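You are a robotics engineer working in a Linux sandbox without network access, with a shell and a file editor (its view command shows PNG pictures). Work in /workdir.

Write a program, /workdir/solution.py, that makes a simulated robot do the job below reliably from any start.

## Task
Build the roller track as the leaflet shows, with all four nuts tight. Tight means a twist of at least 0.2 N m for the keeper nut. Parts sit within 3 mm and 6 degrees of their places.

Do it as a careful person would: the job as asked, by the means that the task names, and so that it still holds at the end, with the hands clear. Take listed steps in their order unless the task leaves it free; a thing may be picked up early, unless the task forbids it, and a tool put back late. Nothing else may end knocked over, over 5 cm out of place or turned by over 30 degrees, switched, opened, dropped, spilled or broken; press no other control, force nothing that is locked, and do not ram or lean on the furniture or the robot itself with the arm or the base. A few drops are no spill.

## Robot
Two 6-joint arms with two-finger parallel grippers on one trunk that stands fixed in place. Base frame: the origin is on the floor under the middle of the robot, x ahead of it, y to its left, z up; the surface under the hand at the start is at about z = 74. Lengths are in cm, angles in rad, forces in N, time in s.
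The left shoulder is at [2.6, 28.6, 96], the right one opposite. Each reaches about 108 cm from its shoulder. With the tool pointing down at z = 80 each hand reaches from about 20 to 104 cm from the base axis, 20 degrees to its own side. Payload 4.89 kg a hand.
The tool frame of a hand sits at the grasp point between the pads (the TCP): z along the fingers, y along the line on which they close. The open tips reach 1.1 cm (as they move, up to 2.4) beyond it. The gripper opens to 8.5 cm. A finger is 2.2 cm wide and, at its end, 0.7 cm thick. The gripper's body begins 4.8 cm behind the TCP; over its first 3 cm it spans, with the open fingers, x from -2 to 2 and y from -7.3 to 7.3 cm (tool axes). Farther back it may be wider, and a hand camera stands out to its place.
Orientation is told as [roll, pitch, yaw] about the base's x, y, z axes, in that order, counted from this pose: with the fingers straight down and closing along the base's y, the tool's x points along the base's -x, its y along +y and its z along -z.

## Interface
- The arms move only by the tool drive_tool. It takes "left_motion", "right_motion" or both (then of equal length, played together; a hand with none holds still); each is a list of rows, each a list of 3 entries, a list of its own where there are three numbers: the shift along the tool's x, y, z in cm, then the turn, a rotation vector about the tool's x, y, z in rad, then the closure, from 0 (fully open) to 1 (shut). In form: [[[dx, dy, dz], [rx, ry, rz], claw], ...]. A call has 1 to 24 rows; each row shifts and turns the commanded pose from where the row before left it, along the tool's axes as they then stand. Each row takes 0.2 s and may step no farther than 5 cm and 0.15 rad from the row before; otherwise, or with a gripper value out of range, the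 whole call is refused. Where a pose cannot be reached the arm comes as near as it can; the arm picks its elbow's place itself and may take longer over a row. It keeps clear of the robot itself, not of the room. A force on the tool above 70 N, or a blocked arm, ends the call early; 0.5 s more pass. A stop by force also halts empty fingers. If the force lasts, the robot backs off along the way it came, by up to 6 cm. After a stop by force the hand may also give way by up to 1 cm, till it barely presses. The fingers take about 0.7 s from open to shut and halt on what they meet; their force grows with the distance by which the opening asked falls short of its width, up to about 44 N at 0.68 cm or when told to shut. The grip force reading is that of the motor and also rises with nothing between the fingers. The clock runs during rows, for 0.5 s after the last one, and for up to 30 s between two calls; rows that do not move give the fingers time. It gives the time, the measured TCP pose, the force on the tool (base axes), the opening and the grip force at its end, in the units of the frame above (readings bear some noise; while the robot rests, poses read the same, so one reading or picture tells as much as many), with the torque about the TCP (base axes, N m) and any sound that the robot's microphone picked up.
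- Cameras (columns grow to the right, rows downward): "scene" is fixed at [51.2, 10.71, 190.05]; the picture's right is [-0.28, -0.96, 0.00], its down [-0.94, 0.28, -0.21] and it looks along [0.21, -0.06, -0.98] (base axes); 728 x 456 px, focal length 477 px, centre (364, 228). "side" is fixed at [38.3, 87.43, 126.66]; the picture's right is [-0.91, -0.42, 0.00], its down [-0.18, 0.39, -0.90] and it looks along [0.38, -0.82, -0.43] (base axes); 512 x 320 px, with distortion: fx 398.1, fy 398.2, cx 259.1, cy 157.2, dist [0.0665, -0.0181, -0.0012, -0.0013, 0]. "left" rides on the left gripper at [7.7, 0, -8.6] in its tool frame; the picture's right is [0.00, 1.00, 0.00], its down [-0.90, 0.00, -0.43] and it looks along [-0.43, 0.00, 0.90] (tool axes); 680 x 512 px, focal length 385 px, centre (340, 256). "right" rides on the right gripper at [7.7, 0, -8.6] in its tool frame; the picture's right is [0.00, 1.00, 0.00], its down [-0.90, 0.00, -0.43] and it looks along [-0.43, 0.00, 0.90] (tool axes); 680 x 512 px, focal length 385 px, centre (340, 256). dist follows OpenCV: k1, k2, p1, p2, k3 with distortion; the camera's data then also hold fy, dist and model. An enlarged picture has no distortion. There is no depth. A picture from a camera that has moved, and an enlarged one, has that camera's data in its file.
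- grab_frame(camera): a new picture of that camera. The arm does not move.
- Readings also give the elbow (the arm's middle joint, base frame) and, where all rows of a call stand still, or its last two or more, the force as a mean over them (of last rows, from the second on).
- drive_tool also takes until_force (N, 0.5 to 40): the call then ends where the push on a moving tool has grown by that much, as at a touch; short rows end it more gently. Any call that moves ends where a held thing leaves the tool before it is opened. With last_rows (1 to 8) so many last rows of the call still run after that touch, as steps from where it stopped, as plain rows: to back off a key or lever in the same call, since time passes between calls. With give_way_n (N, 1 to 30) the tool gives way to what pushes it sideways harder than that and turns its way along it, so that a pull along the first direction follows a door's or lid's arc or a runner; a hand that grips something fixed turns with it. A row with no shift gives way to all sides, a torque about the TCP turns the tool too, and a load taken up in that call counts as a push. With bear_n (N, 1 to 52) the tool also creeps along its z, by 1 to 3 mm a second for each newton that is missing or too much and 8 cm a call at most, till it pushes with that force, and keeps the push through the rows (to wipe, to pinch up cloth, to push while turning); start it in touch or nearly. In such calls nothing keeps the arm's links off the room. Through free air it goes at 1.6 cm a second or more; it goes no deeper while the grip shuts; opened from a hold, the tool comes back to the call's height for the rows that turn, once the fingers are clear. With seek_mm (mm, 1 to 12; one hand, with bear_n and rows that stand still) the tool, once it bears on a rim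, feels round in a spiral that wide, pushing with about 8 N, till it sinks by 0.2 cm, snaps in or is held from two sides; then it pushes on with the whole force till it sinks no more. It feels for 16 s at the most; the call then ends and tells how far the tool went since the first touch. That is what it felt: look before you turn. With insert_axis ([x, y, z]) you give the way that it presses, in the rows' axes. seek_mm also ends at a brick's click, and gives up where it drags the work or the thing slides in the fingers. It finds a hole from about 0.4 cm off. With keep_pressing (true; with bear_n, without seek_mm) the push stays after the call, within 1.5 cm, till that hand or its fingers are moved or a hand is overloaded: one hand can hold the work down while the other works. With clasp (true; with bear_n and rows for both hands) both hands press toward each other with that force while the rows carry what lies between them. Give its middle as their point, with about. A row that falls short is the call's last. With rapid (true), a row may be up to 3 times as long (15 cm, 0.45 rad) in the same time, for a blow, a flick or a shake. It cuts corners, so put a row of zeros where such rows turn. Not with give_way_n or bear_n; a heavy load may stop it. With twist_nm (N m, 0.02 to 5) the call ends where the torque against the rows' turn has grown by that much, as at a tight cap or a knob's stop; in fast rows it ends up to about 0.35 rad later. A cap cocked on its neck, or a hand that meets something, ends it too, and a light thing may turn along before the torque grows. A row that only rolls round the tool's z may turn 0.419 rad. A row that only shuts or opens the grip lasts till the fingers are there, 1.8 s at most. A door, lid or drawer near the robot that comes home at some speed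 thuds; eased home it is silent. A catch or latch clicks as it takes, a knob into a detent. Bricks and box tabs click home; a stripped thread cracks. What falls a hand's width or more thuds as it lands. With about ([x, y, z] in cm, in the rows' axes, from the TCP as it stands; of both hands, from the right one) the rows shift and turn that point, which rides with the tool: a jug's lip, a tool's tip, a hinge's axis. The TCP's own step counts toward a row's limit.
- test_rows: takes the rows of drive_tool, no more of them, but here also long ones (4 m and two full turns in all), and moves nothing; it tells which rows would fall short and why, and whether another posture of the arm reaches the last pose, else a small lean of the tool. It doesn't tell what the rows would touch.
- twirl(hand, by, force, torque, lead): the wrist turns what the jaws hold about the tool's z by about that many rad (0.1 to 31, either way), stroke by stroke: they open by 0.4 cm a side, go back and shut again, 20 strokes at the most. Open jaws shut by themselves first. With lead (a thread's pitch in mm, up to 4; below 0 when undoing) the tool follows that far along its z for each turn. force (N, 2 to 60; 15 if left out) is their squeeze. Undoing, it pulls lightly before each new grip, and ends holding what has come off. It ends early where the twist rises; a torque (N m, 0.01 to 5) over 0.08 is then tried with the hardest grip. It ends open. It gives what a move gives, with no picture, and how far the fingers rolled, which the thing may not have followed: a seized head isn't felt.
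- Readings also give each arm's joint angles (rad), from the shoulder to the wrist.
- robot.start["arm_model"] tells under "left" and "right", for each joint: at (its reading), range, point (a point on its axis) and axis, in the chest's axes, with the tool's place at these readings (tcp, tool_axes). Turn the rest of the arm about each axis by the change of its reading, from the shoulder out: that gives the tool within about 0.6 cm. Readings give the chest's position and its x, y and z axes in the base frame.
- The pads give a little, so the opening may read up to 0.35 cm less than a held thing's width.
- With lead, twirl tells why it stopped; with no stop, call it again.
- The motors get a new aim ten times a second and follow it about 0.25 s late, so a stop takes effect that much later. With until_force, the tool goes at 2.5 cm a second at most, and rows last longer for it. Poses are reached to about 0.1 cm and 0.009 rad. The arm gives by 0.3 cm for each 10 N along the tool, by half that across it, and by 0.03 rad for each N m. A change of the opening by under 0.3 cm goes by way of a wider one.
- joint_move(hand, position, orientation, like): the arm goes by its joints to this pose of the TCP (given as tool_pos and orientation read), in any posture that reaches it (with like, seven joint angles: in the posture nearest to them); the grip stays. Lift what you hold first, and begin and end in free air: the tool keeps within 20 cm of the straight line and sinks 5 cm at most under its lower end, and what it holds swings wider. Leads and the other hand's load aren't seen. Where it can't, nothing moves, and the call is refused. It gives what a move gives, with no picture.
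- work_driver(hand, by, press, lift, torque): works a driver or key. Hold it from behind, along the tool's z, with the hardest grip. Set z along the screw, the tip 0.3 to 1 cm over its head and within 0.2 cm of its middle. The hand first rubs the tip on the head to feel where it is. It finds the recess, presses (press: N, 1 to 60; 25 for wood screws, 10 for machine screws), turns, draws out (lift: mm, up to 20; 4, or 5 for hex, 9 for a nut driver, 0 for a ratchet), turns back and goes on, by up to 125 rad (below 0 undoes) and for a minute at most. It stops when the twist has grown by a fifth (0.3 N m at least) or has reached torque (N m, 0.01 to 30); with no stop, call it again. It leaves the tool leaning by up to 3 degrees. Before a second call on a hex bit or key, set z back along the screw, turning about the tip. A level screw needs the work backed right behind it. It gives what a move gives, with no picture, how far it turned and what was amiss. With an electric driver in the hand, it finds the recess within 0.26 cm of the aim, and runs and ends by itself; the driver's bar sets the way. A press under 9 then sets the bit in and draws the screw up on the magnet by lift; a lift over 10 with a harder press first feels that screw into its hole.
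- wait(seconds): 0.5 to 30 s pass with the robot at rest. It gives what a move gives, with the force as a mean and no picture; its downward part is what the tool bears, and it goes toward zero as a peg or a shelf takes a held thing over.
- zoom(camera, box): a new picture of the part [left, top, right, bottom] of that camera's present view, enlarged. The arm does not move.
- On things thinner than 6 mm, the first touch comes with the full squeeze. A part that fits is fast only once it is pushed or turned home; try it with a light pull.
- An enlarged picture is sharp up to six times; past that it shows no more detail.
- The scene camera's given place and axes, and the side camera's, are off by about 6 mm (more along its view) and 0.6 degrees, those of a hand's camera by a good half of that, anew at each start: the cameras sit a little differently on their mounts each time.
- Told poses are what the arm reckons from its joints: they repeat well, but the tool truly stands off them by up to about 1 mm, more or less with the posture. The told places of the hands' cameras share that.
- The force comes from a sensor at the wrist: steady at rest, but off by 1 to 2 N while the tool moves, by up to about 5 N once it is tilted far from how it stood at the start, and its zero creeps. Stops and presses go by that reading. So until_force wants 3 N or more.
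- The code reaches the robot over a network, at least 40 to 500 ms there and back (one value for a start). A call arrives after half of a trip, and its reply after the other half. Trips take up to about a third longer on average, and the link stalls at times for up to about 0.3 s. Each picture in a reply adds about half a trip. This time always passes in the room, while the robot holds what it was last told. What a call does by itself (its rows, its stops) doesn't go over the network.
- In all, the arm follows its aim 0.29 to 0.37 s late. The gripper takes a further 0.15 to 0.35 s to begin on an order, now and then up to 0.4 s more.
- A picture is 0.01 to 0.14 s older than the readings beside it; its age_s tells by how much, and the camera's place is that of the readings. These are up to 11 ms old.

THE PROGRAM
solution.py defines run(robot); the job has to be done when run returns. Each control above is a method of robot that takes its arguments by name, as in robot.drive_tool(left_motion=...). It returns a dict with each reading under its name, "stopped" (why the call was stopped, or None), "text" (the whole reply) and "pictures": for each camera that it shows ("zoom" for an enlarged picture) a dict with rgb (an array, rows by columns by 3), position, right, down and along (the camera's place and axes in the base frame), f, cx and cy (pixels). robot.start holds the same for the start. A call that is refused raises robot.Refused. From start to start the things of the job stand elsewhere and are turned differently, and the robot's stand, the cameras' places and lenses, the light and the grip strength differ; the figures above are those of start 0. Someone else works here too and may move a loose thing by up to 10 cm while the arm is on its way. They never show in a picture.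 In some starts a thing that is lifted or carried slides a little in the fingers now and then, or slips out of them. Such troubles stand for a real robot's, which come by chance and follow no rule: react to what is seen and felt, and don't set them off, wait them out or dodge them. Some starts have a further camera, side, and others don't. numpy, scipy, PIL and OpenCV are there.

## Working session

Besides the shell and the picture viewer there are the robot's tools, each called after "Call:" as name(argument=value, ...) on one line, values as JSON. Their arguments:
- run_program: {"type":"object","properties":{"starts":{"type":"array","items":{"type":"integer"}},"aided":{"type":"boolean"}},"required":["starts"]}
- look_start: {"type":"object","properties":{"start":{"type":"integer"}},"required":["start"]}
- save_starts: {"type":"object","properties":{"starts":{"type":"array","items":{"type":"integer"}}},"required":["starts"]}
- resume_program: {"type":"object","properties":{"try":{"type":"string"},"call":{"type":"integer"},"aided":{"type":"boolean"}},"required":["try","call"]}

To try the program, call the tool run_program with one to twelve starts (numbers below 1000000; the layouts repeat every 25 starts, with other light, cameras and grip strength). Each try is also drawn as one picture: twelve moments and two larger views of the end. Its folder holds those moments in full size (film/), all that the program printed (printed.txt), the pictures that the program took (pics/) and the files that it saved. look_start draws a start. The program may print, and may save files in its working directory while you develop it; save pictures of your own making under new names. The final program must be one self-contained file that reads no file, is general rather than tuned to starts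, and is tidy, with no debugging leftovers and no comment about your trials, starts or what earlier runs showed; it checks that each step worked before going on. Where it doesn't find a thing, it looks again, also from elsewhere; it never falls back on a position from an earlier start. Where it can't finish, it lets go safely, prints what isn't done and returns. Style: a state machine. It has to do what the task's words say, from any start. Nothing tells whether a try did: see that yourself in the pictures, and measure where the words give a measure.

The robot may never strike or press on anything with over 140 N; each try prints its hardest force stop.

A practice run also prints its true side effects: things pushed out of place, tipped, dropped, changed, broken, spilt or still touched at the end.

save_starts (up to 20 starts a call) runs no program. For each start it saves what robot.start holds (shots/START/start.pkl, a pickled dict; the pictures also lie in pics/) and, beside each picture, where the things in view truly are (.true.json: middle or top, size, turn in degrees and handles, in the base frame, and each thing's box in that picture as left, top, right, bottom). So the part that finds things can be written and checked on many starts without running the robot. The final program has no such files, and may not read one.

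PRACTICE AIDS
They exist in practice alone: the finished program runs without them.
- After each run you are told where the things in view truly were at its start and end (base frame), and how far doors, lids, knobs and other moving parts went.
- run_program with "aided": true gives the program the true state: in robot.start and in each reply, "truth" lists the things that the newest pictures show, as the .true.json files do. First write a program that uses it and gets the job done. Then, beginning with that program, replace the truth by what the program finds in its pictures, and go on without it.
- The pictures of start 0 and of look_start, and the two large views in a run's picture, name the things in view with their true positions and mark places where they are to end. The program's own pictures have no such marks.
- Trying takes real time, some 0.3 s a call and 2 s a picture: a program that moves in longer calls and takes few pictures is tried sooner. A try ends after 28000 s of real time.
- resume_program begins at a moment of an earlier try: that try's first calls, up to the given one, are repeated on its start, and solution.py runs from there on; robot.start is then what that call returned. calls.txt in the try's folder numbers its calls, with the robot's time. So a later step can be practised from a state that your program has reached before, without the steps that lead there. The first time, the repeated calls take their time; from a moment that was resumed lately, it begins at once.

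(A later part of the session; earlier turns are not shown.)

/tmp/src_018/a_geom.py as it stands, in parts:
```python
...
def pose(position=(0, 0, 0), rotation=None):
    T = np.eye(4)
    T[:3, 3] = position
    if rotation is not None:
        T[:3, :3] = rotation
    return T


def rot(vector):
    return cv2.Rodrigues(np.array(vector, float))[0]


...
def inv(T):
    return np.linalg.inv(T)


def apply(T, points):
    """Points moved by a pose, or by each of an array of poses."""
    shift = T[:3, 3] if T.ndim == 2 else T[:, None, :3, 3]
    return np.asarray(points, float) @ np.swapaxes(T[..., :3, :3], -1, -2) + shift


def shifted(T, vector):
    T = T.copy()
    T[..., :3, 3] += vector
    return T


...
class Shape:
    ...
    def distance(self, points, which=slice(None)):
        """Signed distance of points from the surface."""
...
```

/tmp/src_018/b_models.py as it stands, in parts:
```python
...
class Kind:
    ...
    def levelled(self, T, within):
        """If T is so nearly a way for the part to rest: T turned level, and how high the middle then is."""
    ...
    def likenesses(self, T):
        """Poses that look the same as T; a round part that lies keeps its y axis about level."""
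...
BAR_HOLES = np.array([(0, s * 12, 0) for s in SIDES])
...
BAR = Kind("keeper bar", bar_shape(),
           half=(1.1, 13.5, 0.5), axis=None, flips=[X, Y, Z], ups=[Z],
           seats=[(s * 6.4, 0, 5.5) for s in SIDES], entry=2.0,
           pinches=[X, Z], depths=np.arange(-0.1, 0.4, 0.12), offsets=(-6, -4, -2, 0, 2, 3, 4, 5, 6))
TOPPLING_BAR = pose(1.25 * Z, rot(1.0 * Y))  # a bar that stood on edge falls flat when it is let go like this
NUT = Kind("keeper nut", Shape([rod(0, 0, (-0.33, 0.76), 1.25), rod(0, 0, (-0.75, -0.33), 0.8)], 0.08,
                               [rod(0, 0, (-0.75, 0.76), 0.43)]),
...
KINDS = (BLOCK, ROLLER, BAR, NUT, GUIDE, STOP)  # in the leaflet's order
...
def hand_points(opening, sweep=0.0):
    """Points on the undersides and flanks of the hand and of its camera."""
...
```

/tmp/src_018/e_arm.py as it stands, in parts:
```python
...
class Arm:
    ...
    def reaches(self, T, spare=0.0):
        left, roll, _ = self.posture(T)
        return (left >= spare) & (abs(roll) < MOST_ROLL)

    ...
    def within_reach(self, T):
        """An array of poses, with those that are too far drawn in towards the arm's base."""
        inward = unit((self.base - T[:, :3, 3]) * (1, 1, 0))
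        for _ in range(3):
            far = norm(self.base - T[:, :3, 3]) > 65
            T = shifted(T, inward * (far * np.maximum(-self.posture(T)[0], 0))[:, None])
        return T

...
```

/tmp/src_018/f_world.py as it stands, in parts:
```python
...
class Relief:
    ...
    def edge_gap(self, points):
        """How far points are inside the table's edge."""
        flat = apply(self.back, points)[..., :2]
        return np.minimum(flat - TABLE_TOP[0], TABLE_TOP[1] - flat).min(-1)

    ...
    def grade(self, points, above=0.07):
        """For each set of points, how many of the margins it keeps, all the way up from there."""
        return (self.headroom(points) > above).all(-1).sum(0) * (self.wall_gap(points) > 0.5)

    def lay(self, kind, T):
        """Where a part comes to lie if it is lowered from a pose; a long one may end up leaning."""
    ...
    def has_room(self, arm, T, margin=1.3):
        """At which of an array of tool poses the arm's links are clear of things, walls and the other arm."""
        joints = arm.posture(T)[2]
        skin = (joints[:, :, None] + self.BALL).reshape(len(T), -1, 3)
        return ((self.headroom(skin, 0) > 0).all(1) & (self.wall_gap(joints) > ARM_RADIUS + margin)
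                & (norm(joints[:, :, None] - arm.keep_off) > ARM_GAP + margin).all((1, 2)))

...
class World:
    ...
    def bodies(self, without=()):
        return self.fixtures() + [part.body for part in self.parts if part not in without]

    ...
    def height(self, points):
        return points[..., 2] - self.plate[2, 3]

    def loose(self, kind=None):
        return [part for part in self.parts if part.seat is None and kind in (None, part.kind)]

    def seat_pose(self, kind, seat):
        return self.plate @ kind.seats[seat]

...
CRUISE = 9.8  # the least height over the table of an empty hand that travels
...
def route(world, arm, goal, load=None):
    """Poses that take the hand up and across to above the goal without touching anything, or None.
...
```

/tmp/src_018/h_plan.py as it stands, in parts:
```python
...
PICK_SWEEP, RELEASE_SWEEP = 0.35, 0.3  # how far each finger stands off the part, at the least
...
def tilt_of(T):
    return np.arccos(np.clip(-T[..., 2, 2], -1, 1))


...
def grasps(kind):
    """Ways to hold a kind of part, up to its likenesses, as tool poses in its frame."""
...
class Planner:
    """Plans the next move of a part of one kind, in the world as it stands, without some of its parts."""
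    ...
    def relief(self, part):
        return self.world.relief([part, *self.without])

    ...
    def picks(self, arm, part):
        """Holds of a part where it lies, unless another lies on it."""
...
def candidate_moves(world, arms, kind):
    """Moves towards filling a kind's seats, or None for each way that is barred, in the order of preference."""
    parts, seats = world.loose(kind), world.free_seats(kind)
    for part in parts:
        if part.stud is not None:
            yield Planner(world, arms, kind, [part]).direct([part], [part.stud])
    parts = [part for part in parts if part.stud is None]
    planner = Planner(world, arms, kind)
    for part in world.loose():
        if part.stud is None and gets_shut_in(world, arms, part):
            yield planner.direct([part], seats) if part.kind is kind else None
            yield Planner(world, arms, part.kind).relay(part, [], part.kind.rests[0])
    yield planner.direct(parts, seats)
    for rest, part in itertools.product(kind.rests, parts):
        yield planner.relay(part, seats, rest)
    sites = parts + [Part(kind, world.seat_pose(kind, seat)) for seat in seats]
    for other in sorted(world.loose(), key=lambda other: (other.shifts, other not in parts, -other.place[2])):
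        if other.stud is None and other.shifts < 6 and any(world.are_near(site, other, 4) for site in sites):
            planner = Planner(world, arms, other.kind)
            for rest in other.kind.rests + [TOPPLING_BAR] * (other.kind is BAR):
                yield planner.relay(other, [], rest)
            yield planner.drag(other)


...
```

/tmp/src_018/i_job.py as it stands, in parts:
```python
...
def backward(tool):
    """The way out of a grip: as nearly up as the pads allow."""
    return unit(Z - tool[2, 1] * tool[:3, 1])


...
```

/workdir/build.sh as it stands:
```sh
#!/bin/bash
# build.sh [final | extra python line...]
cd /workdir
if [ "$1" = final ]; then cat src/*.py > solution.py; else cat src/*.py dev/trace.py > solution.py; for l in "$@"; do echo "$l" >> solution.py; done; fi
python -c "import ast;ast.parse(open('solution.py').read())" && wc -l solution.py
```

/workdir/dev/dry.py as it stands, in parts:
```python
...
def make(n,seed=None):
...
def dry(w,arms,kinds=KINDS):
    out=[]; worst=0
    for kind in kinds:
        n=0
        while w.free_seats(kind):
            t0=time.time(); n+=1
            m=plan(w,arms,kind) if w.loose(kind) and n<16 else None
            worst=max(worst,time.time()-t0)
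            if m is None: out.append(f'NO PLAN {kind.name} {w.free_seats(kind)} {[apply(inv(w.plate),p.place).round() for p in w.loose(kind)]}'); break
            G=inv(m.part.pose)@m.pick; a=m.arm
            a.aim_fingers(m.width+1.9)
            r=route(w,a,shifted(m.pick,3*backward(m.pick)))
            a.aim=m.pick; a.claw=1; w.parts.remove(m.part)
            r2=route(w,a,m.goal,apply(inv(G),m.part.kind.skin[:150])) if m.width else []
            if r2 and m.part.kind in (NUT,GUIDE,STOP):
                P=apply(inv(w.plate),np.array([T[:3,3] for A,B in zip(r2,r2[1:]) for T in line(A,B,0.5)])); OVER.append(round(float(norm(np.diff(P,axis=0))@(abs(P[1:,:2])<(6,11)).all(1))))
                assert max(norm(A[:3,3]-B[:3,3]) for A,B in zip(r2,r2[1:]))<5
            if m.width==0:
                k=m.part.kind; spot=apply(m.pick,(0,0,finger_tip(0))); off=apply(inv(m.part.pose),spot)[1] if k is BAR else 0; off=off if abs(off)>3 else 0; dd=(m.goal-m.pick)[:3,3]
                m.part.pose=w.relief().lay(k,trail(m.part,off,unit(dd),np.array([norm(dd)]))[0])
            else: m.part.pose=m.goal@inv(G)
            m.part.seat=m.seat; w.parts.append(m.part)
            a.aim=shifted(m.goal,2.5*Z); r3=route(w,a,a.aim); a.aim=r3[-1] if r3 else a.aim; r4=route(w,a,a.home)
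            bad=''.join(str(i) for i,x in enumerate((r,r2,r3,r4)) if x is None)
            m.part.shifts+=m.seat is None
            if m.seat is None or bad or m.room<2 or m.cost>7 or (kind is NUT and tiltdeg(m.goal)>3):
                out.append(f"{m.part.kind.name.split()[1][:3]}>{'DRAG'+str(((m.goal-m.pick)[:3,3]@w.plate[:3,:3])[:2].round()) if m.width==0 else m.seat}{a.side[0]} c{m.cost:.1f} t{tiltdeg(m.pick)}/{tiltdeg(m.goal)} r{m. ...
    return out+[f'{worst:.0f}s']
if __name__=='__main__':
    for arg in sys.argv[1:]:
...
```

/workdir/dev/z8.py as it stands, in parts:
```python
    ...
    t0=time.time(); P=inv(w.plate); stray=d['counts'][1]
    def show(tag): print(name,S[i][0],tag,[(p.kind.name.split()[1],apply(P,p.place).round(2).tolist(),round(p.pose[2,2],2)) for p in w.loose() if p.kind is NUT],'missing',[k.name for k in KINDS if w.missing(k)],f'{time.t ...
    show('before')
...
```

```bash
cd /workdir; sed -i 's/possible &= (tilt < 1.1) \& (lean < 0.6)/possible \&= (tilt < 1.1) \& (lean < 0.75)/' src/h_plan.py; grep -n "lean <" src/h_plan.py
cat > dev/drop2.py <<'EOF'
from dry import *
def settle(w,rel,bodies,T):
    # lower along z until first contact using exact distances
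    P=BAR.skin
    def gap(T):
        Q=apply(T,P)
        g=min([(sh.distance(apply(inv(B),Q))).min() for sh,B in bodies]+[w.height(Q).min()])
        return g
    T=shifted(T,2*Z)
    if gap(T)<0: return None
    for _ in range(60):
        g=gap(T)
        if g<0.03: break
        T=shifted(T,-g*0.9*Z)
    return T
def dropped(n,rng):
    kind=BAR
    w,arms=make(n)
    for k in KINDS[:KINDS.index(kind)+1]:
        ps=[p for p in w.parts if p.kind is k]; seats=rng.permutation(len(k.seats))
        m=len(ps) if k is not kind else len(ps)-1
        for p,s in zip(ps[:m],seats): p.seat=int(s); p.pose=w.seat_pose(k,s)
    part=w.loose(kind)[0]; rel=w.relief([part]); bodies=w.bodies([part])
    for _ in range(3000):
        c=np.array([rng.uniform(-16,13),rng.uniform(-22,22),0])
        yaw=rng.uniform(0,np.pi) if rng.random()<0.5 else rng.normal()*0.6
        roll=rng.choice([0,np.pi/2,rng.uniform(-1.2,1.2),rng.uniform(-1.2,1.2)])
        T=w.plate@pose(c,rot(yaw*Z)@rot(roll*Y))
        T=rel.lay(kind,shifted(T,10*Z))
        if abs(T[2,1])<0.06 and abs(np.sin(2*roll))>0.1: continue
        T=settle(w,rel,bodies,T)
        if T is None: continue
        P=apply(T,kind.skin)
        if rel.edge_gap(P).min()<-3: continue
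        if min(sh.distance(apply(inv(B),P)).min() for sh,B in bodies)>0.3: continue
        part.pose=T; return w,arms,part
if __name__=='__main__':
    bad=0; a,N=int(sys.argv[1]),int(sys.argv[2])
    for seed in range(a,N):
        rng=np.random.default_rng(seed); w,arms,part=dropped(int(rng.integers(20)),rng)
        L0=inv(w.plate)@part.pose; t0=time.time(); out=dry(w,arms,[BAR])
        fail=any('NO PLAN' in o or 'NOROUTE' in o for o in out); bad+=fail
        if fail or len(out)>3: print(seed,L0[:3,3].round(1),'up',L0[2,:3].round(2),'y',L0[:3,1].round(1),' | '.join(out)[:150],f'{time.time()-t0:.0f}s',flush=True)
    print('failed',bad,'of',N-a)
EOF
cd dev; export OPENBLAS_NUM_THREADS=1; (timeout 550 python drop2.py 0 60 > /tmp/d2a.txt 2>&1 &) ; timeout 550 python drop2.py 60 120 > /tmp/d2b.txt 2>&1; sleep 20; cat /tmp/d2a.txt /tmp/d2b.txt
```

```text
62:    possible &= (tilt < 1.1) & (lean < 0.75)
0 [10.5  4.7  5. ] up [-0.83 -0.29  0.48] y [ 0.4  0.9 -0.3] bar>Nonel c12.6 t49/39 r1 | bar>Noner c7.7 t33/33 r3 | bar>Noner c7.7 t33/33 r3 | bar>Noner c7.7 t33/33 r3 | bar>Noner c7.7 t33/33 r3 | bar>Noner c7.7 22s
1 [-3.7 14.4  6.5] up [-0.53 -0.36  0.77] y [-0.9 -0.1 -0.4] bar>Nonel c6.8 t40/0 r2 NOROUTE0 | 1s 2s
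2 [  5.1 -13.7   5. ] up [-0.35  0.3   0.89] y [-0.7  0.6  0.3] bar>DRAG[-1. -2.]r c5.0 t0/0 r0 NOROUTE0 | bar>1l c9.1 t29/38 r2 | 21s 22s
5 [ -4.2 -20.    4.4] up [-0.97 -0.25  0.  ] y [-0.  -1.  -0.3] bar>Noner c5.3 t7/33 r3 | bar>Noner c7.7 t33/33 r3 | bar>Noner c7.7 t33/33 r3 | bar>Noner c7.7 t33/33 r3 | bar>Noner c7.7 t33/33 r3 | bar>Noner c7.7 t 13s
8 [ -8.5 -13.9   7. ] up [-0.93 -0.37  0.  ] y [-0.5 -0.8 -0.4] bar>Noner c5.5 t7/36 r3 NOROUTE0 | bar>Noner c7.7 t33/33 r3 | bar>Noner c7.7 t33/33 r3 | bar>Noner c7.7 t33/33 r3 | bar>Noner c7.7 t33/33 r3 | bar>Non 12s
9 [ 5.5 -9.7  7.1] up [-1.  0.  0.] y [0.8 0.6 0. ] bar>Noner c4.9 t0/33 r3 | bar>Noner c7.7 t33/33 r3 | bar>Noner c7.7 t33/33 r3 | bar>Noner c7.7 t33/33 r3 | bar>Noner c7.7 t33/33 r3 | bar>Noner c7.7 t 15s
12 [-9.3  7.5  5.7] up [-0.95 -0.3  -0.  ] y [-0.3 -0.9 -0.3] bar>Noner c5.6 t3/36 r2 | bar>Noner c7.7 t33/33 r3 | bar>Noner c7.7 t33/33 r3 | bar>Noner c7.7 t33/33 r3 | bar>Noner c7.7 t33/33 r3 | bar>Noner c7.7 t 19s
13 [  1.8 -21.9   4.1] up [-0.67  0.2   0.72] y [-0.3  0.9  0.2] bar>Noner c9.4 t46/33 r3 | nut>Noner c2.1 t0/0 r3 | bar>Noner c7.7 t33/33 r3 | bar>Noner c7.7 t33/33 r3 | bar>Noner c7.7 t33/33 r3 | bar>Noner c7.7 t3 21s
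15 [-11.8   9.6   5. ] up [-0.87 -0.29  0.4 ] y [-0.9  0.1 -0.3] bar>Noner c7.0 t26/33 r3 | bar>Noner c7.7 t33/33 r3 | bar>Noner c7.7 t33/33 r3 | bar>Noner c7.7 t33/33 r3 | bar>Noner c7.7 t33/33 r3 | bar>Noner c7.7  18s
16 [ 9.4 15.6  5.8] up [0.64 0.36 0.68] y [-0.5 -0.8  0.4] bar>Nonel c9.6 t47/33 r3 | bar>Noner c7.7 t33/33 r3 | bar>Noner c7.7 t33/33 r3 | bar>Noner c7.7 t33/33 r3 | bar>Noner c7.7 t33/33 r3 | bar>Noner c7.7  19s
19 [ 4.8 12.4  8. ] up [-0.81  0.27  0.52] y [-0.4  0.9  0.3] bar>Noner c8.1 t33/33 r3 NOROUTE0 | bar>Noner c7.7 t33/33 r3 | bar>Noner c7.7 t33/33 r3 | bar>Noner c7.7 t33/33 r3 | bar>Noner c7.7 t33/33 r3 | bar>No 18s
22 [12.6 15.5  4.6] up [-0.97  0.25  0.  ] y [0.2 0.9 0.3] bar>DRAG[-3.  0.]l c4.5 t14/14 r0 NOROUTE2 | bar>DRAG[-1.  1.]l c2.9 t3/3 r0 | bar>Nonel c6.2 t0/36 r3 | bar>Noner c7.7 t33/33 r3 | bar>Noner c7.7 t33 52s
29 [ 0.5 10.2  7.7] up [-1.   -0.04  0.  ] y [-1.  -0.2 -0. ] bar>Nonel c5.1 t2/33 r3 | bar>Noner c7.7 t33/33 r3 | bar>Noner c7.7 t33/33 r3 | bar>Noner c7.7 t33/33 r3 | bar>Noner c7.7 t33/33 r3 | bar>Noner c7.7 t 18s
30 [ 9.2 -7.6  8.1] up [-1.   -0.08  0.  ] y [-0.9  0.3 -0.1] bar>Noner c5.3 t5/33 r3 | bar>Noner c7.7 t33/33 r3 | bar>Noner c7.7 t33/33 r3 | bar>Noner c7.7 t33/33 r3 | bar>Noner c7.7 t33/33 r3 | bar>Noner c7.7 t 15s
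32 [ 1.4 18.2  7.7] up [0.21 0.23 0.95] y [-1.  -0.2  0.2] bar>0l c4.9 t14/8 r3 NOROUTE0 | 1s 1s
33 [5.9 1.9 6.2] up [-0.93  0.37  0.  ] y [-0.9 -0.   0.4] bar>Noner c5.9 t1/39 r3 | bar>Noner c7.7 t33/33 r3 | bar>Noner c7.7 t33/33 r3 | bar>Noner c7.7 t33/33 r3 | bar>Noner c7.7 t33/33 r3 | bar>Noner c7.7 t 17s
34 [ 6.9 16.7  5.4] up [-0.88 -0.21  0.43] y [-0.1  1.  -0.2] bar>Nonel c7.5 t29/33 r3 | bar>Noner c7.7 t33/33 r3 | bar>Noner c7.7 t33/33 r3 | bar>Noner c7.7 t33/33 r3 | bar>Noner c7.7 t33/33 r3 | bar>Noner c7.7  17s
35 [12.4 -6.3  7.1] up [-0.   -0.37  0.93] y [-0.1  0.9 -0.4] bar>Nonel c8.6 t44/23 r3 NOROUTE0 | 1s 2s
40 [-2.2 -7.1  7.4] up [-1. -0.  0.] y [ 0.4  0.9 -0. ] bar>Noner c4.9 t0/33 r3 | bar>Noner c7.7 t33/33 r3 | bar>Noner c7.7 t33/33 r3 | bar>Noner c7.7 t33/33 r3 | bar>Noner c7.7 t33/33 r3 | bar>Noner c7.7 t 23s
43 [-8.4 -3.5  6.9] up [ 0.47 -0.36  0.81] y [-0.1 -0.9 -0.4] bar>1r c6.6 t32/7 r3 NOROUTE0 | 1s 1s
44 [-6.2  7.8  7.4] up [-0.87 -0.06  0.49] y [-0.5  0.9 -0.1] bar>Noner c7.4 t30/33 r3 | bar>Noner c7.6 t33/33 r3 | bar>Noner c7.6 t33/33 r3 | bar>Noner c7.6 t33/33 r3 | bar>Noner c7.6 t33/33 r3 | bar>Noner c7.6  16s
45 [8.4 9.9 5.1] up [-0.65 -0.29  0.7 ] y [ 0.5  0.8 -0.3] bar>Nonel c10.7 t49/33 r3 | bar>Noner c7.7 t33/33 r3 | bar>Noner c7.7 t33/33 r3 | bar>Noner c7.7 t33/33 r3 | bar>Noner c7.7 t33/33 r3 | bar>Noner c7.7 15s
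47 [ -6.7 -13.2   7.2] up [-0.53  0.37  0.77] y [0.1 0.9 0.4] bar>1r c7.2 t32/22 r3 NOROUTE0 | 0s 1s
49 [-15.6  12.2   3.3] up [0.8  0.14 0.59] y [0.  1.  0.1] bar>Nonel c9.6 t37/33 r1 | bar>Noner c7.7 t33/33 r3 | bar>Noner c7.7 t33/33 r3 | bar>Noner c7.7 t33/33 r3 | bar>Noner c7.7 t33/33 r3 | bar>Noner c7.7  21s
51 [ 5.2 -3.4  7.1] up [0.73 0.18 0.66] y [-0.3 -0.9  0.2] bar>Noner c9.0 t42/33 r3 | bar>Noner c7.7 t33/33 r3 | bar>Noner c7.7 t33/33 r3 | bar>Noner c7.7 t33/33 r3 | bar>Noner c7.7 t33/33 r3 | bar>Noner c7.7  11s
61 [12.9 21.9  5.5] up [-1.   0.1  0. ] y [-0.5  0.9  0.1] bar>Nonel c7.3 t17/39 r3 | bar>Nonel c7.9 t33/33 r3 | bar>Nonel c7.9 t33/33 r3 | bar>Nonel c7.9 t33/33 r3 | bar>Nonel c7.9 t33/33 r3 | bar>Nonel c7.9  18s
63 [-5.3 -9.3  7.4] up [-1.  0.  0.] y [-0. -1.  0.] bar>Noner c4.9 t0/33 r3 | bar>Noner c7.7 t33/33 r3 | bar>Noner c7.7 t33/33 r3 | bar>Noner c7.7 t33/33 r3 | bar>Noner c7.7 t33/33 r3 | bar>Noner c7.7 t 21s
65 [-15.3  19.6   1.8] up [-1.   -0.04 -0.  ] y [-0.9  0.4 -0. ] bar>Noner c5.0 t2/33 r3 | bar>Noner c7.7 t33/33 r3 | bar>Noner c7.7 t33/33 r3 | bar>Noner c7.7 t33/33 r3 | bar>Noner c7.7 t33/33 r3 | bar>Noner c7.7 t 15s
66 [  8.6 -17.5   3.4] up [-1.   0.1  0. ] y [-1.   0.1  0.1] bar>Noner c5.1 t2/33 r3 | bar>Noner c7.7 t33/33 r3 | bar>Noner c7.7 t33/33 r3 | bar>Noner c7.7 t33/33 r3 | bar>Noner c7.7 t33/33 r3 | bar>Noner c7.7 t 13s
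67 [-7.1 -6.4  6.3] up [-0.99 -0.16  0.  ] y [-0.3 -1.  -0.2] bar>Noner c5.2 t2/33 r3 | bar>Noner c7.7 t33/33 r3 | bar>Noner c7.7 t33/33 r3 | bar>Noner c7.7 t33/33 r3 | bar>Noner c7.7 t33/33 r3 | bar>Noner c7.7 t 16s
70 [ -2.7 -12.9   5.4] up [-0.95 -0.32 -0.  ] y [-0.6 -0.7 -0.3] bar>Noner c5.8 t11/33 r3 | bar>Noner c7.7 t33/33 r3 | bar>Noner c7.7 t33/33 r3 | bar>Noner c7.7 t33/33 r3 | bar>Noner c7.7 t33/33 r3 | bar>Noner c7.7  13s
71 [-10.2   4.1   5.7] up [ 0.28 -0.32  0.91] y [-0.5 -0.8 -0.3] bar>1r c4.8 t25/0 r3 NOROUTE0 | 1s 1s
72 [-7.   3.2  6. ] up [-0.93 -0.36  0.  ] y [-0.7  0.6 -0.4] bar>Noner c5.5 t6/36 r3 | rol>Noner c1.8 t0/0 r2 | bar>Noner c7.7 t33/33 r3 | rol>Nonel c1.6 t0/0 r3 | bar>Noner c7.7 t33/33 r3 | bar>Noner c7.7 t33/3 20s
76 [ 0.3 20.5  2. ] up [-1.   -0.06  0.  ] y [-0.9  0.5 -0.1] bar>Nonel c5.2 t3/33 r3 | bar>Nonel c7.9 t33/33 r3 | bar>Nonel c7.9 t33/33 r3 | bar>Noner c7.7 t33/33 r3 | bar>Noner c7.7 t33/33 r3 | bar>Noner c7.7 t 13s
80 [ 2.5 12.1  5.9] up [-0.94 -0.34  0.  ] y [-0.2  0.9 -0.3] bar>Nonel c5.9 t12/33 r3 | bar>Noner c7.7 t33/33 r3 | bar>Noner c7.7 t33/33 r3 | bar>Noner c7.7 t33/33 r3 | bar>Noner c7.7 t33/33 r3 | bar>Noner c7.7  12s
81 [-1.4 -1.5  7.4] up [-1.  0.  0.] y [-0.8  0.6  0. ] bar>Noner c4.9 t0/33 r3 | bar>Noner c7.7 t33/33 r3 | bar>Noner c7.7 t33/33 r3 | bar>Noner c7.7 t33/33 r3 | bar>Noner c7.7 t33/33 r3 | bar>Noner c7.7 t 21s
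82 [  9.  -18.5   2.1] up [-1.    0.06  0.  ] y [-1.   0.   0.1] bar>Noner c5.3 t3/33 r2 | bar>Noner c7.7 t33/33 r3 | bar>Noner c7.7 t33/33 r3 | bar>Noner c7.7 t33/33 r3 | bar>Noner c7.7 t33/33 r3 | bar>Noner c7.7 t 17s
83 [-0.2 20.2  4.9] up [-0.98 -0.21  0.  ] y [-0.2  1.  -0.2] bar>Nonel c5.4 t5/33 r3 | rol>Noner c1.4 t0/0 r3 | bar>Nonel c7.9 t33/33 r3 | rol>Noner c1.4 t0/0 r3 | bar>Nonel c7.9 t33/33 r3 | rol>Noner c1.4 t0/0  26s
87 [-10.5   1.7   5.9] up [-0.95 -0.32  0.  ] y [-0.8  0.6 -0.3] bar>Noner c5.4 t4/36 r3 | bar>Noner c7.7 t33/33 r3 | bar>Noner c7.7 t33/33 r3 | bar>Noner c7.7 t33/33 r3 | bar>Noner c7.7 t33/33 r3 | bar>Noner c7.7 t 21s
89 [11.5 17.3  5.3] up [-0.98 -0.18  0.  ] y [-0.2 -1.  -0.2] bar>Noner c8.4 t33/39 r2 | rol>Nonel c1.6 t0/0 r3 | bar>Noner c7.7 t33/33 r3 | rol>Nonel c1.6 t0/0 r3 | bar>Noner c7.7 t33/33 r3 | rol>Nonel c1.6 t0/0 27s
90 [-12.4   8.8   4.3] up [ 0.91 -0.21  0.35] y [-0.4  0.9 -0.2] bar>Noner c6.7 t22/34 r3 | bar>Noner c7.6 t33/33 r3 | bar>Noner c7.6 t33/33 r3 | bar>Noner c7.6 t33/33 r3 | bar>Noner c7.6 t33/33 r3 | bar>Noner c7.6  12s
92 [ 7.2 21.7  2.2] up [-1.    0.04  0.  ] y [-0.3  0.9  0. ] bar>Nonel c6.0 t5/33 r2 | bar>Nonel c7.9 t33/33 r3 | bar>Nonel c7.9 t33/33 r3 | bar>Nonel c7.9 t33/33 r3 | bar>Nonel c7.9 t33/33 r3 | bar>Nonel c7.9 t 18s
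93 [  6.2 -20.6   5.1] up [-0.73  0.2   0.65] y [-0.4  0.9  0.2] bar>Noner c8.9 t41/33 r3 | rol>Noner c1.7 t0/0 r2 | bar>Noner c7.7 t33/33 r3 | bar>Noner c7.7 t33/33 r3 | bar>Noner c7.7 t33/33 r3 | bar>Noner c7.7 t3 24s
95 [-11.3  12.2   1.9] up [-1.    0.06  0.  ] y [0.6 0.8 0.1] bar>Noner c4.9 t3/33 r3 | bar>Noner c7.7 t33/33 r3 | bar>Noner c7.7 t33/33 r3 | bar>Noner c7.7 t33/33 r3 | bar>Noner c7.7 t33/33 r3 | bar>Noner c7.7 t 17s
99 [ -4.7 -10.1   7.1] up [-0.93 -0.37  0.  ] y [-0.2 -0.9 -0.4] bar>Noner c5.7 t14/33 r3 | rol>Noner c1.7 t0/0 r2 | bar>Noner c7.7 t33/33 r3 | bar>Noner c7.7 t33/33 r3 | bar>Noner c7.7 t33/33 r3 | bar>Noner c7.7 t3 24s
102 [ 9.8  2.9 11.2] up [-0.98 -0.21  0.  ] y [-0.9  0.3 -0.2] bar>Noner c5.2 t5/33 r3 | bar>Noner c7.7 t33/33 r3 | bar>Noner c7.7 t33/33 r3 | bar>Noner c7.7 t33/33 r3 | bar>Noner c7.7 t33/33 r3 | bar>Noner c7.7 t 19s
104 [ 5.9 10.3  7.3] up [-1.    0.08  0.  ] y [-0.9 -0.4  0.1] bar>Noner c5.2 t3/33 r3 | bar>Noner c7.7 t33/33 r3 | bar>Noner c7.7 t33/33 r3 | bar>Noner c7.7 t33/33 r3 | bar>Noner c7.7 t33/33 r3 | bar>Noner c7.7 t 23s
107 [ -2.9 -15.6   5.8] up [-0.88  0.32  0.35] y [-0.8  0.5  0.3] bar>Noner c6.9 t24/33 r3 NOROUTE0 | bar>Noner c7.9 t33/33 r3 | bar>Noner c7.9 t33/33 r3 | bar>Noner c7.9 t33/33 r3 | bar>Noner c7.9 t33/33 r3 | bar>No 16s
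```

```bash
cd /workdir/dev; python - <<'EOF'
s=open('dry.py').read()
s=s.replace("r=route(w,a,shifted(m.pick,3*backward(m.pick)))","r=route(w,a,shifted(m.pick,(8 if m.part.kind is BAR else 3)*backward(m.pick)))")
s=s.replace("            m.part.seat=m.seat;","            if m.width and m.part.kind is BAR and m.seat is None: m.part.pose=w.relief().lay(BAR,BAR.levelled(m.part.pose,1.3)[0][0])\n            m.part.seat=m.seat;")
open('dry.py','w').write(s)
s=open('drop2.py').read()
s=s.replace("len(out)>3","len(out)>4")
open('drop2.py','w').write(s)
EOF
export OPENBLAS_NUM_THREADS=1; (timeout 550 python drop2.py 0 100 > /tmp/d2a.txt 2>&1 &) ; timeout 550 python drop2.py 100 200 > /tmp/d2b.txt 2>&1; sleep 20; cat /tmp/d2a.txt /tmp/d2b.txt
```

```text
22 [12.6 15.5  4.6] up [-0.97  0.25  0.  ] y [0.2 0.9 0.3] bar>DRAG[-3.  0.]l c4.5 t14/14 r0 NOROUTE2 | bar>DRAG[-1.  1.]l c2.9 t3/3 r0 | bar>Nonel c6.2 t0/36 r3 | 13s 24s
47 [ -6.7 -13.2   7.2] up [-0.53  0.37  0.77] y [0.1 0.9 0.4] bar>1r c7.2 t32/22 r3 NOROUTE0 | 0s 1s
57 [11.9  2.2  4.4] up [-0.12  0.25  0.96] y [-0.7  0.7  0.3] bar>DRAG[-2. -0.]l c4.0 t3/3 r0 | nut>Noner c3.8 t15/15 r3 | bar>DRAG[-1.  1.]l c3.8 t0/0 r0 | bar>DRAG[-1. -1.]l c3.7 t0/0 r0 | bar>DRAG[1. 1.]l c3.8 35s
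failed 3 of 100
108 [ 9.9 -2.6  2.8] up [-0.99 -0.12  0.  ] y [ 0.2  1.  -0.1] bar>DRAG[-1.  1.]l c4.2 t14/14 r0 | bar>DRAG[0. 2.]r c3.7 t3/3 r0 | bar>DRAG[ 0. -2.]r c3.5 t3/3 r0 | bar>DRAG[0. 2.]r c3.7 t3/3 r0 | bar>DRAG[ 0. -2. 92s
121 [ 7.  -2.4  6.3] up [0.84 0.36 0.4 ] y [-0.6  0.7  0.4] bar>DRAG[-1. -1.]l c3.7 t0/0 r0 NOROUTE2 | bar>DRAG[-1. -0.]l c3.5 t0/0 r0 | bar>DRAG[1. 1.]l c3.6 t0/0 r0 NOROUTE2 | bar>DRAG[-1. -1.]l c3.5 t0/0 r0  37s
122 [-1.3 12.   5.9] up [-0.8   0.36  0.49] y [-0.3 -0.9  0.4] bar>DRAG[-1.  1.]l c4.9 t0/0 r0 NOROUTE2 | bar>DRAG[-1. -1.]l c4.5 t0/0 r0 NOROUTE2 | bar>DRAG[ 1. -1.]l c4.1 t0/0 r0 NOROUTE2 | bar>DRAG[2. 0.]l c4.1 36s
133 [-9.1 14.2  6.4] up [-0.24 -0.37  0.9 ] y [-0.6  0.7 -0.4] bar>Nonel c4.5 t26/0 r3 NOROUTE0 | 1s 2s
154 [10.5  0.5  4.2] up [-0.    0.25  0.97] y [-0.5  0.8  0.3] bar>DRAG[-1.  1.]l c3.8 t4/4 r0 | nut>Noner c3.0 t8/8 r3 | bar>DRAG[ 1. -1.]l c4.1 t4/4 r0 | bar>DRAG[-1.  1.]l c4.0 t8/8 r0 | bar>DRAG[ 1. -1.]l c4.1 30s
failed 5 of 100
```

```bash
cd /workdir/dev; cat > b3.py <<'EOF'
from drop2 import *
for seed in map(int,sys.argv[1:]):
    rng=np.random.default_rng(seed); w,arms,part=dropped(int(rng.integers(20)),rng)
    print(seed,'plate',w.plate[:3,3].round(),'bar',apply(inv(w.plate)@part.pose,BAR_HOLES).round(1).tolist(),'leaflet',(inv(w.plate)@w.leaflet)[:3,3].round(1))
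    relief=w.relief([part]); G=grasps(BAR)
    for arm in arms:
        tools=BAR.likenesses(part.pose)[:,None]@G.poses; tools=tools.reshape(-1,4,4); wd=np.tile(G.widths,4)
        tilt,lean=tilt_of(tools),abs(tools[:,2,1]); ok=(tilt<1.1)&(lean<0.75)
        r=ok&arm.reaches(shifted(tools,1.5*Z),0.2)
        for width in set(wd):
            k=r&(wd==width)
            if not k.any(): print(' ',arm.side,width,(ok&(wd==width)).sum(),'none reach'); continue
            g=relief.grade(apply(tools[k],hand_points(width,PICK_SWEEP))); hr=relief.has_room(arm,tools[k]); up=relief.has_room(arm,arm.within_reach(shifted(tools[k],(CRUISE+1)*Z)))
            print(' ',arm.side,width,(ok&(wd==width)).sum(),k.sum(),'grade',np.bincount(g),'has_room',hr.sum(),'up',up.sum(),'all',((g>0)&hr&up).sum())
        print('  picks',np.isfinite(Planner(w,arms,BAR).picks(arm,part).cost).sum())
EOF
OPENBLAS_NUM_THREADS=1 timeout 300 python b3.py 57 154 108 121 122 22; cat ../src/e_arm.py
```

```text
57 plate [85. -5. 74.] bar [[20.3, -5.8, 1.4], [3.5, 10.2, 7.5]] leaflet [22.3  0.1  0. ]
  right 1.0 0 none reach
  right 2.2 962 none reach
  picks 0
  left 1.0 0 none reach
  left 2.2 962 95 grade [ 0  0 30 65] has_room 95 up 95 all 95
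  picks 95
154 plate [85. -5. 74.] bar [[16.2, -9.6, 1.1], [4.9, 10.7, 7.2]] leaflet [22.2 -4.8  0. ]
  right 1.0 0 none reach
  right 2.2 962 none reach
  picks 0
  left 1.0 0 none reach
  left 2.2 962 95 grade [26 18 20 31] has_room 95 up 95 all 69
  picks 69
108 plate [85.  0. 74.] bar [[7.5, -14.2, 4.2], [12.4, 9.1, 1.4]] leaflet [21.7  0.1  0. ]
  right 1.0 944 170 grade [164   2   4] has_room 170 up 170 all 6
  right 2.2 0 none reach
  picks 6
  left 1.0 944 none reach
  left 2.2 0 none reach
  picks 0
121 plate [85.  0. 74.] bar [[14.0, -11.2, 2.0], [0.0, 6.3, 10.5]] leaflet [ 19.  -12.6  -0. ]
  right 1.0 904 none reach
  right 2.2 0 none reach
  picks 0
  left 1.0 904 70 grade [ 4  9  4 53] has_room 70 up 70 all 66
  left 2.2 0 none reach
  picks 66
122 plate [ 85. -10.  74.] bar [[1.9, 22.7, 1.7], [-4.6, 1.3, 10.2]] leaflet [19.6  5.7 -0. ]
  right 1.0 854 80 grade [49  0  0 31] has_room 80 up 80 all 31
  right 2.2 0 none reach
  picks 31
  left 1.0 854 none reach
  left 2.2 0 none reach
  picks 0
22 plate [85.  0. 74.] bar [[10.2, 4.1, 1.6], [15.1, 26.8, 7.6]] leaflet [19.8  8.4 -0. ]
  right 1.0 944 none reach
  right 2.2 0 none reach
  picks 0
  left 1.0 944 none reach
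  left 2.2 0 none reach
  picks 0


# ----------------------------------------------------------------------------------------------
# The arms.
# ----------------------------------------------------------------------------------------------

UPPER_ARM, FOREARM, WRIST_ASIDE, WRIST_AHEAD, WRIST_TO_TCP = 42.5, 39.2, 13.4, 10.0, 24.2
LONGEST_SPAN, SHORTEST_SPAN, MOST_ROLL = 81.45, 28.0, 2.95
ARM_RADIUS = 6.3
ARM_GAP = 21.0  # the least distance between the middle lines of the two arms
TOUCH = 5.0  # N


def heading(T):
    """The tool's yaw, and the rotation vector that tilts it from upright."""
    tilt = swing(-Z, T[:3, 2])
    level = tilt.T @ T[:3, :3] @ DOWN
    return math.atan2(level[1, 0], level[0, 0]), rotvec(tilt)


def line(A, B, step=4.0, extra_turns=0, via=()):
    """Poses from A (left out) to B, by way of some places, each within a row's limits of the one before."""
    (yaw_a, tilt_a), (yaw_b, tilt_b) = heading(A), heading(B)
    spin = (yaw_b - yaw_a + np.pi) % (2 * np.pi) - np.pi + 2 * np.pi * extra_turns
    places = np.array([A[:3, 3], *via, B[:3, 3]])
    gone = np.r_[0, np.cumsum(norm(np.diff(places, axis=0)) + 1e-9)]
    count = max(1, math.ceil(max(gone[-1] / step, math.hypot(1.1 * spin, norm(tilt_b - tilt_a)) / 0.135)))
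    return [pose([np.interp(s * gone[-1], gone, values) for values in places.T],
                 rot(tilt_a + s * (tilt_b - tilt_a)) @ rot((yaw_a + s * spin) * Z) @ DOWN)
            for s in np.arange(1, count + 1) / count]


class Arm:
    """One arm: its reach, its commanded pose, and the true place of the camera on its hand."""

    def __init__(self, robot, readings, side):
        self.robot, self.readings, self.side = robot, readings, side
        self.outward = 1 if side == "left" else -1
        self.base = np.add(readings["chest position"], readings["arm_model"][side]["point"][0])
        self.mount = MOUNT
        self.tint = None
        self.aim = self.tool
        self.claw = 0.0
        self.home = None
        self.keep_off = np.zeros((0, 3))  # points along the other arm, where it rests
        self.troubles = []  # tool poses at which something went wrong

    def reading(self, name):
        return np.array(self.readings[f"{self.side}_{name}"], float)

    @property
    def tool(self):
        roll, pitch, yaw = self.reading("orientation")
        return pose(self.reading("tool_pos"), rot(yaw * Z) @ rot(pitch * Y) @ rot(roll * X) @ DOWN)

    @property
    def opening(self):
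        return float(self.reading("opening"))

    def posture(self, T):
        """For an array of tool poses: the reach to spare, the wrist's roll, and points along the arm."""
        along = T[:, :3, 2]
        wrist = T[:, :3, 3] - WRIST_TO_TCP * along - self.base
        pan = np.arctan2(wrist[:, 1], wrist[:, 0])
        pan += self.outward * np.arcsin(WRIST_ASIDE / np.maximum(norm(wrist[:, :2]), WRIST_ASIDE))
        ahead = np.stack([np.cos(pan), np.sin(pan), 0 * pan], 1)
        aside = np.cross(Z, ahead)
        link = unit(np.cross(along, aside))
        inner = wrist - WRIST_AHEAD * link
        outer = inner + self.outward * WRIST_ASIDE * aside
        span = norm(outer)
        rise = np.arctan2(outer[:, 2], (outer * ahead).sum(1)) + np.arccos(
            np.clip((UPPER_ARM ** 2 + span ** 2 - FOREARM ** 2) / (2 * UPPER_ARM * span), -1, 1))
        elbow = UPPER_ARM * (np.cos(rise)[:, None] * ahead + np.sin(rise)[:, None] * Z)
        roll = np.arctan2((np.cross(T[:, :3, 0], link) * along).sum(1), -(link * T[:, :3, 0]).sum(1))
        joints = np.stack([wrist, inner, *[outer + s * (elbow - outer) for s in np.linspace(0, 1, 6)]], 1)
        return np.minimum(LONGEST_SPAN - span, span - SHORTEST_SPAN), roll, joints + self.base

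    def reaches(self, T, spare=0.0):
        left, roll, _ = self.posture(T)
        return (left >= spare) & (abs(roll) < MOST_ROLL)

    def distrust(self, T):
        """A cost for each of an array of poses, for being like those that gave trouble; twice bars them."""
        gaps = [T - trouble for trouble in self.troubles]
        likeness = sum((np.exp(-norm(gap[..., :3, 3] / 2) ** 2 - 4 * (gap[..., :3, :3] ** 2).sum((-1, -2)))
                        for gap in gaps), np.zeros(T.shape[:-2]))
        return np.where(likeness > 1.5, np.inf, 2 * likeness)

    def within_reach(self, T):
        """An array of poses, with those that are too far drawn in towards the arm's base."""
        inward = unit((self.base - T[:, :3, 3]) * (1, 1, 0))
        for _ in range(3):
            far = norm(self.base - T[:, :3, 3]) > 65
            T = shifted(T, inward * (far * np.maximum(-self.posture(T)[0], 0))[:, None])
        return T

    def take_in(self, reply, disturbed):
        """Notes a reply. Rows add up in the robot, so the aim is kept here and eased towards the readings."""
        before = self.tool
        self.readings.update(reply)
        miss = inv(self.aim) @ self.tool
        if disturbed or reply["stopped"] or norm(miss[:3, 3]) > 0.6 or angle_between(self.aim, self.tool) > 0.05:
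            self.aim = self.tool
        else:
            share = 0.25 + 0.6 * ramp(norm((self.tool - before)[:3, 3]), 5, 35)
            self.aim = self.aim @ twist(np.r_[share * miss[:3, 3], 0.25 * rotvec(miss)])

    def drive(self, poses, **options):
        """Drives through the poses; tells whether it got to the end."""
        for first in range(0, len(poses), 24):
            rows = []
            for T in poses[first:first + 24]:
                step, self.aim = inv(self.aim) @ T, T
                rows.append([step[:3, 3].tolist(), rotvec(step).tolist(), self.claw])
            self.take_in(self.robot.drive_tool(**{self.side + "_motion": rows}, **options), "bear_n" in options)
            if self.readings["stopped"] or norm(self.tool[:3, 3] - T[:3, 3]) > 1.5:
                return False
        return True

    def go(self, T, step=2.0, **options):
        return self.drive(line(self.aim, T, step), **options)

    def shift(self, vector, step=2.0, **options):
        return self.go(shifted(self.aim, vector), step, **options)

    def home_in(self, T, tolerance, point=(0, 0, 0)):
        """Corrects the aim till the readings put the tool, and a point that rides on it, at a pose."""
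        points = np.array([(0, 0, 2), point])
        for gain in (0.8, 0.6, 0.5):
            if norm((apply(T, points) - apply(self.tool, points)) * (1, 1, 0.3)).max() < tolerance:
                break
            miss = inv(self.tool) @ T
            self.go(self.aim @ twist(gain * np.r_[miss[:3, 3], rotvec(miss)]), 1.0, until_force=TOUCH)

    def aim_fingers(self, opening):
        self.claw = float(np.clip(1 - opening / FULL_OPENING, 0, 1))

    def set_fingers(self, opening):
        self.aim_fingers(opening)
        self.drive([self.aim])

    def look(self):
        picture = self.robot.grab_frame(camera=self.side)["pictures"][self.side]
        return Sight(picture, self.tool @ self.mount, [(hand_shape(round(self.opening, 1)), self.tool)], self)
```

```bash
cd /workdir; python - <<'EOF'
s=open('src/b_models.py').read()
s=s.replace("""TOPPLING_BAR = pose(1.25 * Z, rot(1.0 * Y))  # a bar that stood on edge falls flat when it is let go like this
""","""# Poses from which a bar settles flat, for holds in which the fingers would meet the table before it does.
SETTLING_BARS = [pose(height * Z, rot(roll * Y)) for height, roll in ((1.25, 1.0), (1.4, 0), (2.1, 1.0), (2.1, 0.5))]
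""")
open('src/b_models.py','w').write(s)
s=open('src/h_plan.py').read()
s=s.replace("other.kind.rests + [TOPPLING_BAR] * (other.kind is BAR)","other.kind.rests + SETTLING_BARS * (other.kind is BAR)")
open('src/h_plan.py','w').write(s)
EOF
grep -n TOPPLING -r src dev/*.py | head; cd dev; cat > d3.py <<'EOF'
from drop2 import *
for seed in map(int,sys.argv[1:]):
    rng=np.random.default_rng(seed); w,arms,part=dropped(int(rng.integers(20)),rng)
    L0=inv(w.plate)@part.pose; t0=time.time(); out=dry(w,arms,[BAR])
    print(seed,L0[:3,3].round(1),'up',L0[2,:3].round(2),'y',L0[:3,1].round(1),' | '.join(out)[:250],f'{time.time()-t0:.0f}s',flush=True)
EOF
OPENBLAS_NUM_THREADS=1 timeout 400 python d3.py 57 154 108 121 122 22 47 133
```

```text
57 [11.9  2.2  4.4] up [-0.12  0.25  0.96] y [-0.7  0.7  0.3] bar>Nonel c6.2 t24/38 r3 | 2s 3s
154 [10.5  0.5  4.2] up [-0.    0.25  0.97] y [-0.5  0.8  0.3] bar>Nonel c6.0 t15/30 r3 | 2s 2s
108 [ 9.9 -2.6  2.8] up [-0.99 -0.12  0.  ] y [ 0.2  1.  -0.1] bar>Noner c9.2 t23/43 r2 | bar>DRAG[-2.  1.]r c6.9 t14/14 r0 | bar>Noner c12.0 t23/23 r3 | 14s 18s
121 [ 7.  -2.4  6.3] up [0.84 0.36 0.4 ] y [-0.6  0.7  0.4] bar>Nonel c8.8 t28/48 r3 | 2s 3s
122 [-1.3 12.   5.9] up [-0.8   0.36  0.49] y [-0.3 -0.9  0.4] bar>Noner c9.5 t32/48 r3 | 2s 3s
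22 [12.6 15.5  4.6] up [-0.97  0.25  0.  ] y [0.2 0.9 0.3] bar>DRAG[-3.  0.]l c4.5 t14/14 r0 NOROUTE2 | bar>Nonel c7.9 t22/48 r3 | 13s 18s
47 [ -6.7 -13.2   7.2] up [-0.53  0.37  0.77] y [0.1 0.9 0.4] bar>1r c7.2 t32/22 r3 NOROUTE0 | 0s 1s
133 [-9.1 14.2  6.4] up [-0.24 -0.37  0.9 ] y [-0.6  0.7 -0.4] bar>Nonel c4.5 t26/0 r3 NOROUTE0 | 1s 2s
```

```bash
cd /workdir; ./build.sh "RESUME=('018_start20',333)"; cat dev/trace.py | head -80
```

```text
2411 solution.py


# ---- development wrapper ----
import pickle, time, os, traceback
_LOG = open('trace.txt', 'w')
def _f(v, n=2): return np.round(np.asarray(v, float), n).tolist()
def log(*a):
    print(*a, file=_LOG); _LOG.flush()
class _Spy:
    def __init__(s, robot): s.r = robot; s.n = 0; s.start = robot.start; s.Refused = robot.Refused
    def __getattr__(s, name):
        fn = getattr(s.r, name)
        def call(**k):
            s.n += 1
            r = fn(**k)
            _replies.append((name, k, {a: (b if a != 'pictures' else {c: {x: y for x, y in p.items() if x != 'rgb'} for c, p in b.items()}) for a, b in r.items() if a not in ('text', 'truth')}))
            if name in ('grab_frame', 'zoom'):
                _truths[s.n] = r.get('truth')
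                log(f'  #{s.n} {name} {k}'); return r
            side = k.get('hand') or ('left' if 'left_motion' in k else 'right')
            rows = k.get(side + '_motion', [])
            o = {a: (b if a != 'insert_axis' and a != 'about' else _f(b)) for a, b in k.items() if 'motion' not in a}
            extra = {a: b for a, b in r.items() if not a.startswith(('left', 'right', 'chest')) and a not in ('clock', 'stopped', 'text', 'pictures', 'truth')}
            log(f"  #{s.n} {name} {side[0]} rows {len(rows)} claw {round(rows[-1][2], 2) if rows else ''} {o} t={r.get('clock')} pos {r.get(side + '_tool_pos')} F {r.get(side + '_ft_force')} M {r.get(side + '_torque')} op {r.get(side + '_opening')} {r['stopped'] or ''} {extra or ''}")
            return r
        return call
_looks = []; _truths = {}; _replies = []
_look = Arm.look
def _look2(self):
    s = _look(self)
    _looks.append((self.robot.n, self.side, s.tool, self.mount, self.tint, self.opening, s.f, s.centre)); s.n = self.robot.n
    return s
Arm.look = _look2
_held = fit_held
def fit_held(kind, hold, sight, others):
    m, T = _held(kind, hold, sight, others)
    E = sight.tool @ inv(hold); R = sight.tool[:3, :3]
    log('    held', kind.name, round(m, 2), 'shift', _f(R.T @ (T[:3, 3] - E[:3, 3]), 3), 'turn', _f(R.T @ rotvec(T @ inv(E)), 3))
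    _events.append(('held', sight.n, kind.name, T, E))
    tr = _truths.get(sight.n) or []
    tr = tr.get('things', []) if isinstance(tr, dict) else tr
    tr = [t for t in tr if t['name'] == kind.name and norm(np.array(t['centre']) - T[:3, 3]) < 3]
    if tr: log('    truth-fit', _f(R.T @ (np.array(tr[0]['centre']) - T[:3, 3])), 'truth-expected', _f(R.T @ (np.array(tr[0]['centre']) - E[:3, 3])), 'tilt', tr[0]['tilt'])
    return m, T
_events = []
_rec = recognise
def recognise(world, part, sights):
    b = part.pose; ok = _rec(world, part, sights); o = world.bodies([part])
    log('    recognise', part.kind.name, ok, _f(part.place), 'moved', _f(part.kind.apart(b, part.pose), 3), 'merit', round(credibility(world, part.kind, part.pose, clearest(sights, part.kind, part.pose, o, 3), o), 2))
    _events.append(('rec', sights[0].n, part.kind.name, part.pose, b))
    return ok
_exs = examine_seat
def examine_seat(world, kind, seat, sights, without=()):
    m, T = _exs(world, kind, seat, sights, without)
    log('    seat', kind.name, seat, round(m, 2), _f(apply(inv(world.seat_pose(kind, seat)), T[:3, 3])))
    return m, T
_home = Arm.home_in
def _home2(self, T, *a):
    e0 = T[:3, 3] - self.tool[:3, 3]; r = _home(self, T, *a)
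    log('    home_in', _f(e0, 3), '->', _f(T[:3, 3] - self.tool[:3, 3], 3), _f(rotvec(T @ inv(self.tool)), 4)); return r
Arm.home_in = _home2
_ins = Job.insert
def insert(self):
    r = _ins(self); log(f'    inserted, left {self.height_left():.2f}'); return r
Job.insert = insert
def _note(self, text):
    log(f"* {self.readings['clock']:.0f} {text}")
    if ':' in text: _issues.append(f"{self.readings['clock']:.0f} {text}")
_issues = []
Job.note = _note
def _dump(job):
    w = job.world
    return dict(plate=w.plate, leaflet=w.leaflet, parts=[(p.kind.name, p.pose, p.seat, 0) for p in w.parts], studs=[p.stud for p in w.parts], target=job.target, counts=(job.inspected, job.stray and job.stray.place, job.tries), shifts=[p.shifts for p in w.parts], arms=[(a.side, a.mount, a.tint, a.home, a.keep_off, a.claw) for a in job.arms], hold=job.hold,
                move=job.move and (job.move.arm.side, job.move.part.kind.name, job.move.part.pose, *job.move[3:]), goal=getattr(job, 'goal', None))
def _restore(job, d):
    K = {k.name: k for k in KINDS}; w = job.world
    w.plate, w.leaflet = d['plate'], d['leaflet']
    for name, T, seat, failures in d['parts']:
        p = Part(K[name], T); p.seat = seat; p.failures = failures; w.parts.append(p)
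    for a, v in zip(job.arms, d['arms']): _, a.mount, a.tint, a.home, a.keep_off, a.claw = v
```

Call:
resume_program(try="018_start20", call=333)

```text
start 20: the program ran to its end; ended at 1867 s after 180 calls; force stops 0; side effects: none; picture: runs/019_start20/film.png
truly, at the start (base frame, cm): bearing block middle [71.3, -13.4, 75.1], turned -50.0 degrees; bearing block middle [80.1, -27.0, 75.1], turned -50.0 degrees; bearing block middle [88.1, -30.0, 75.1], turned 6.0 degrees; bearing block middle [95.9, -13.5, 75.1], turned -41.0 degrees; bearing block middle [65.3, -32.0, 75.1], turned -16.0 degrees; bearing block middle [92.8, -48.7, 75.1], turned 108.0 degrees; track roller middle [63.3, 13.2, 75.9], turned 178.0 degrees; track roller middle [97.6, 13.8, 75.9], turned 23.0 degrees; track roller middle [71.9, 36.0, 75.9], turned -81.0 degrees; keeper bar middle [66.5, -2.0, 74.5], turned -90.0 degrees; guide roller middle [98.2, 42.8, 76.0], turned 111.0 degrees; keeper bar middle [74.0, 3.9, 74.5], turned -91.0 degrees; guide roller middle [70.1, 22.0, 76.0], turned 123.0 degrees; length stop middle [83.8, -49.7, 77.7], turned 175.0 degrees; keeper nut middle [90.6, -21.8, 74.8], turned -112.0 degrees; keeper nut middle [101.5, -34.1, 74.8], turned 77.0 degrees
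truly, at the end (base frame, cm): bearing block middle [91.4, 0.0, 77.9], turned -90.0 degrees; bearing block middle [91.4, 7.5, 77.9], turned -90.0 degrees; bearing block middle [78.6, 0.0, 77.9], turned 90.0 degrees; bearing block middle [78.6, -7.5, 77.9], turned 90.0 degrees; bearing block middle [78.6, 7.5, 77.9], turned -90.0 degrees; bearing block middle [91.4, -7.5, 77.9], turned 90.0 degrees; track roller middle [84.8, -7.5, 78.4], turned -90.0 degrees; track roller middle [84.8, 0.1, 78.4], turned 90.0 degrees; track roller middle [85.2, 7.5, 78.4], turned -90.0 degrees; keeper bar middle [78.5, 0.0, 79.5], turned 90.0 degrees; guide roller middle [81.6, 16.5, 80.0], turned 141.0 degrees; keeper bar middle [91.4, 0.0, 79.5], turned -90.0 degrees; guide roller middle [88.4, 16.5, 80.0], turned 108.0 degrees; length stop middle [85.0, -16.2, 78.7], turned -90.0 degrees; keeper nut middle [91.4, -12.0, 80.7], turned 101.0 degrees; keeper nut middle [91.4, 12.0, 80.7], turned 135.0 degrees
 | slips 0
clock 1866.4 calls 513 placed 18
```

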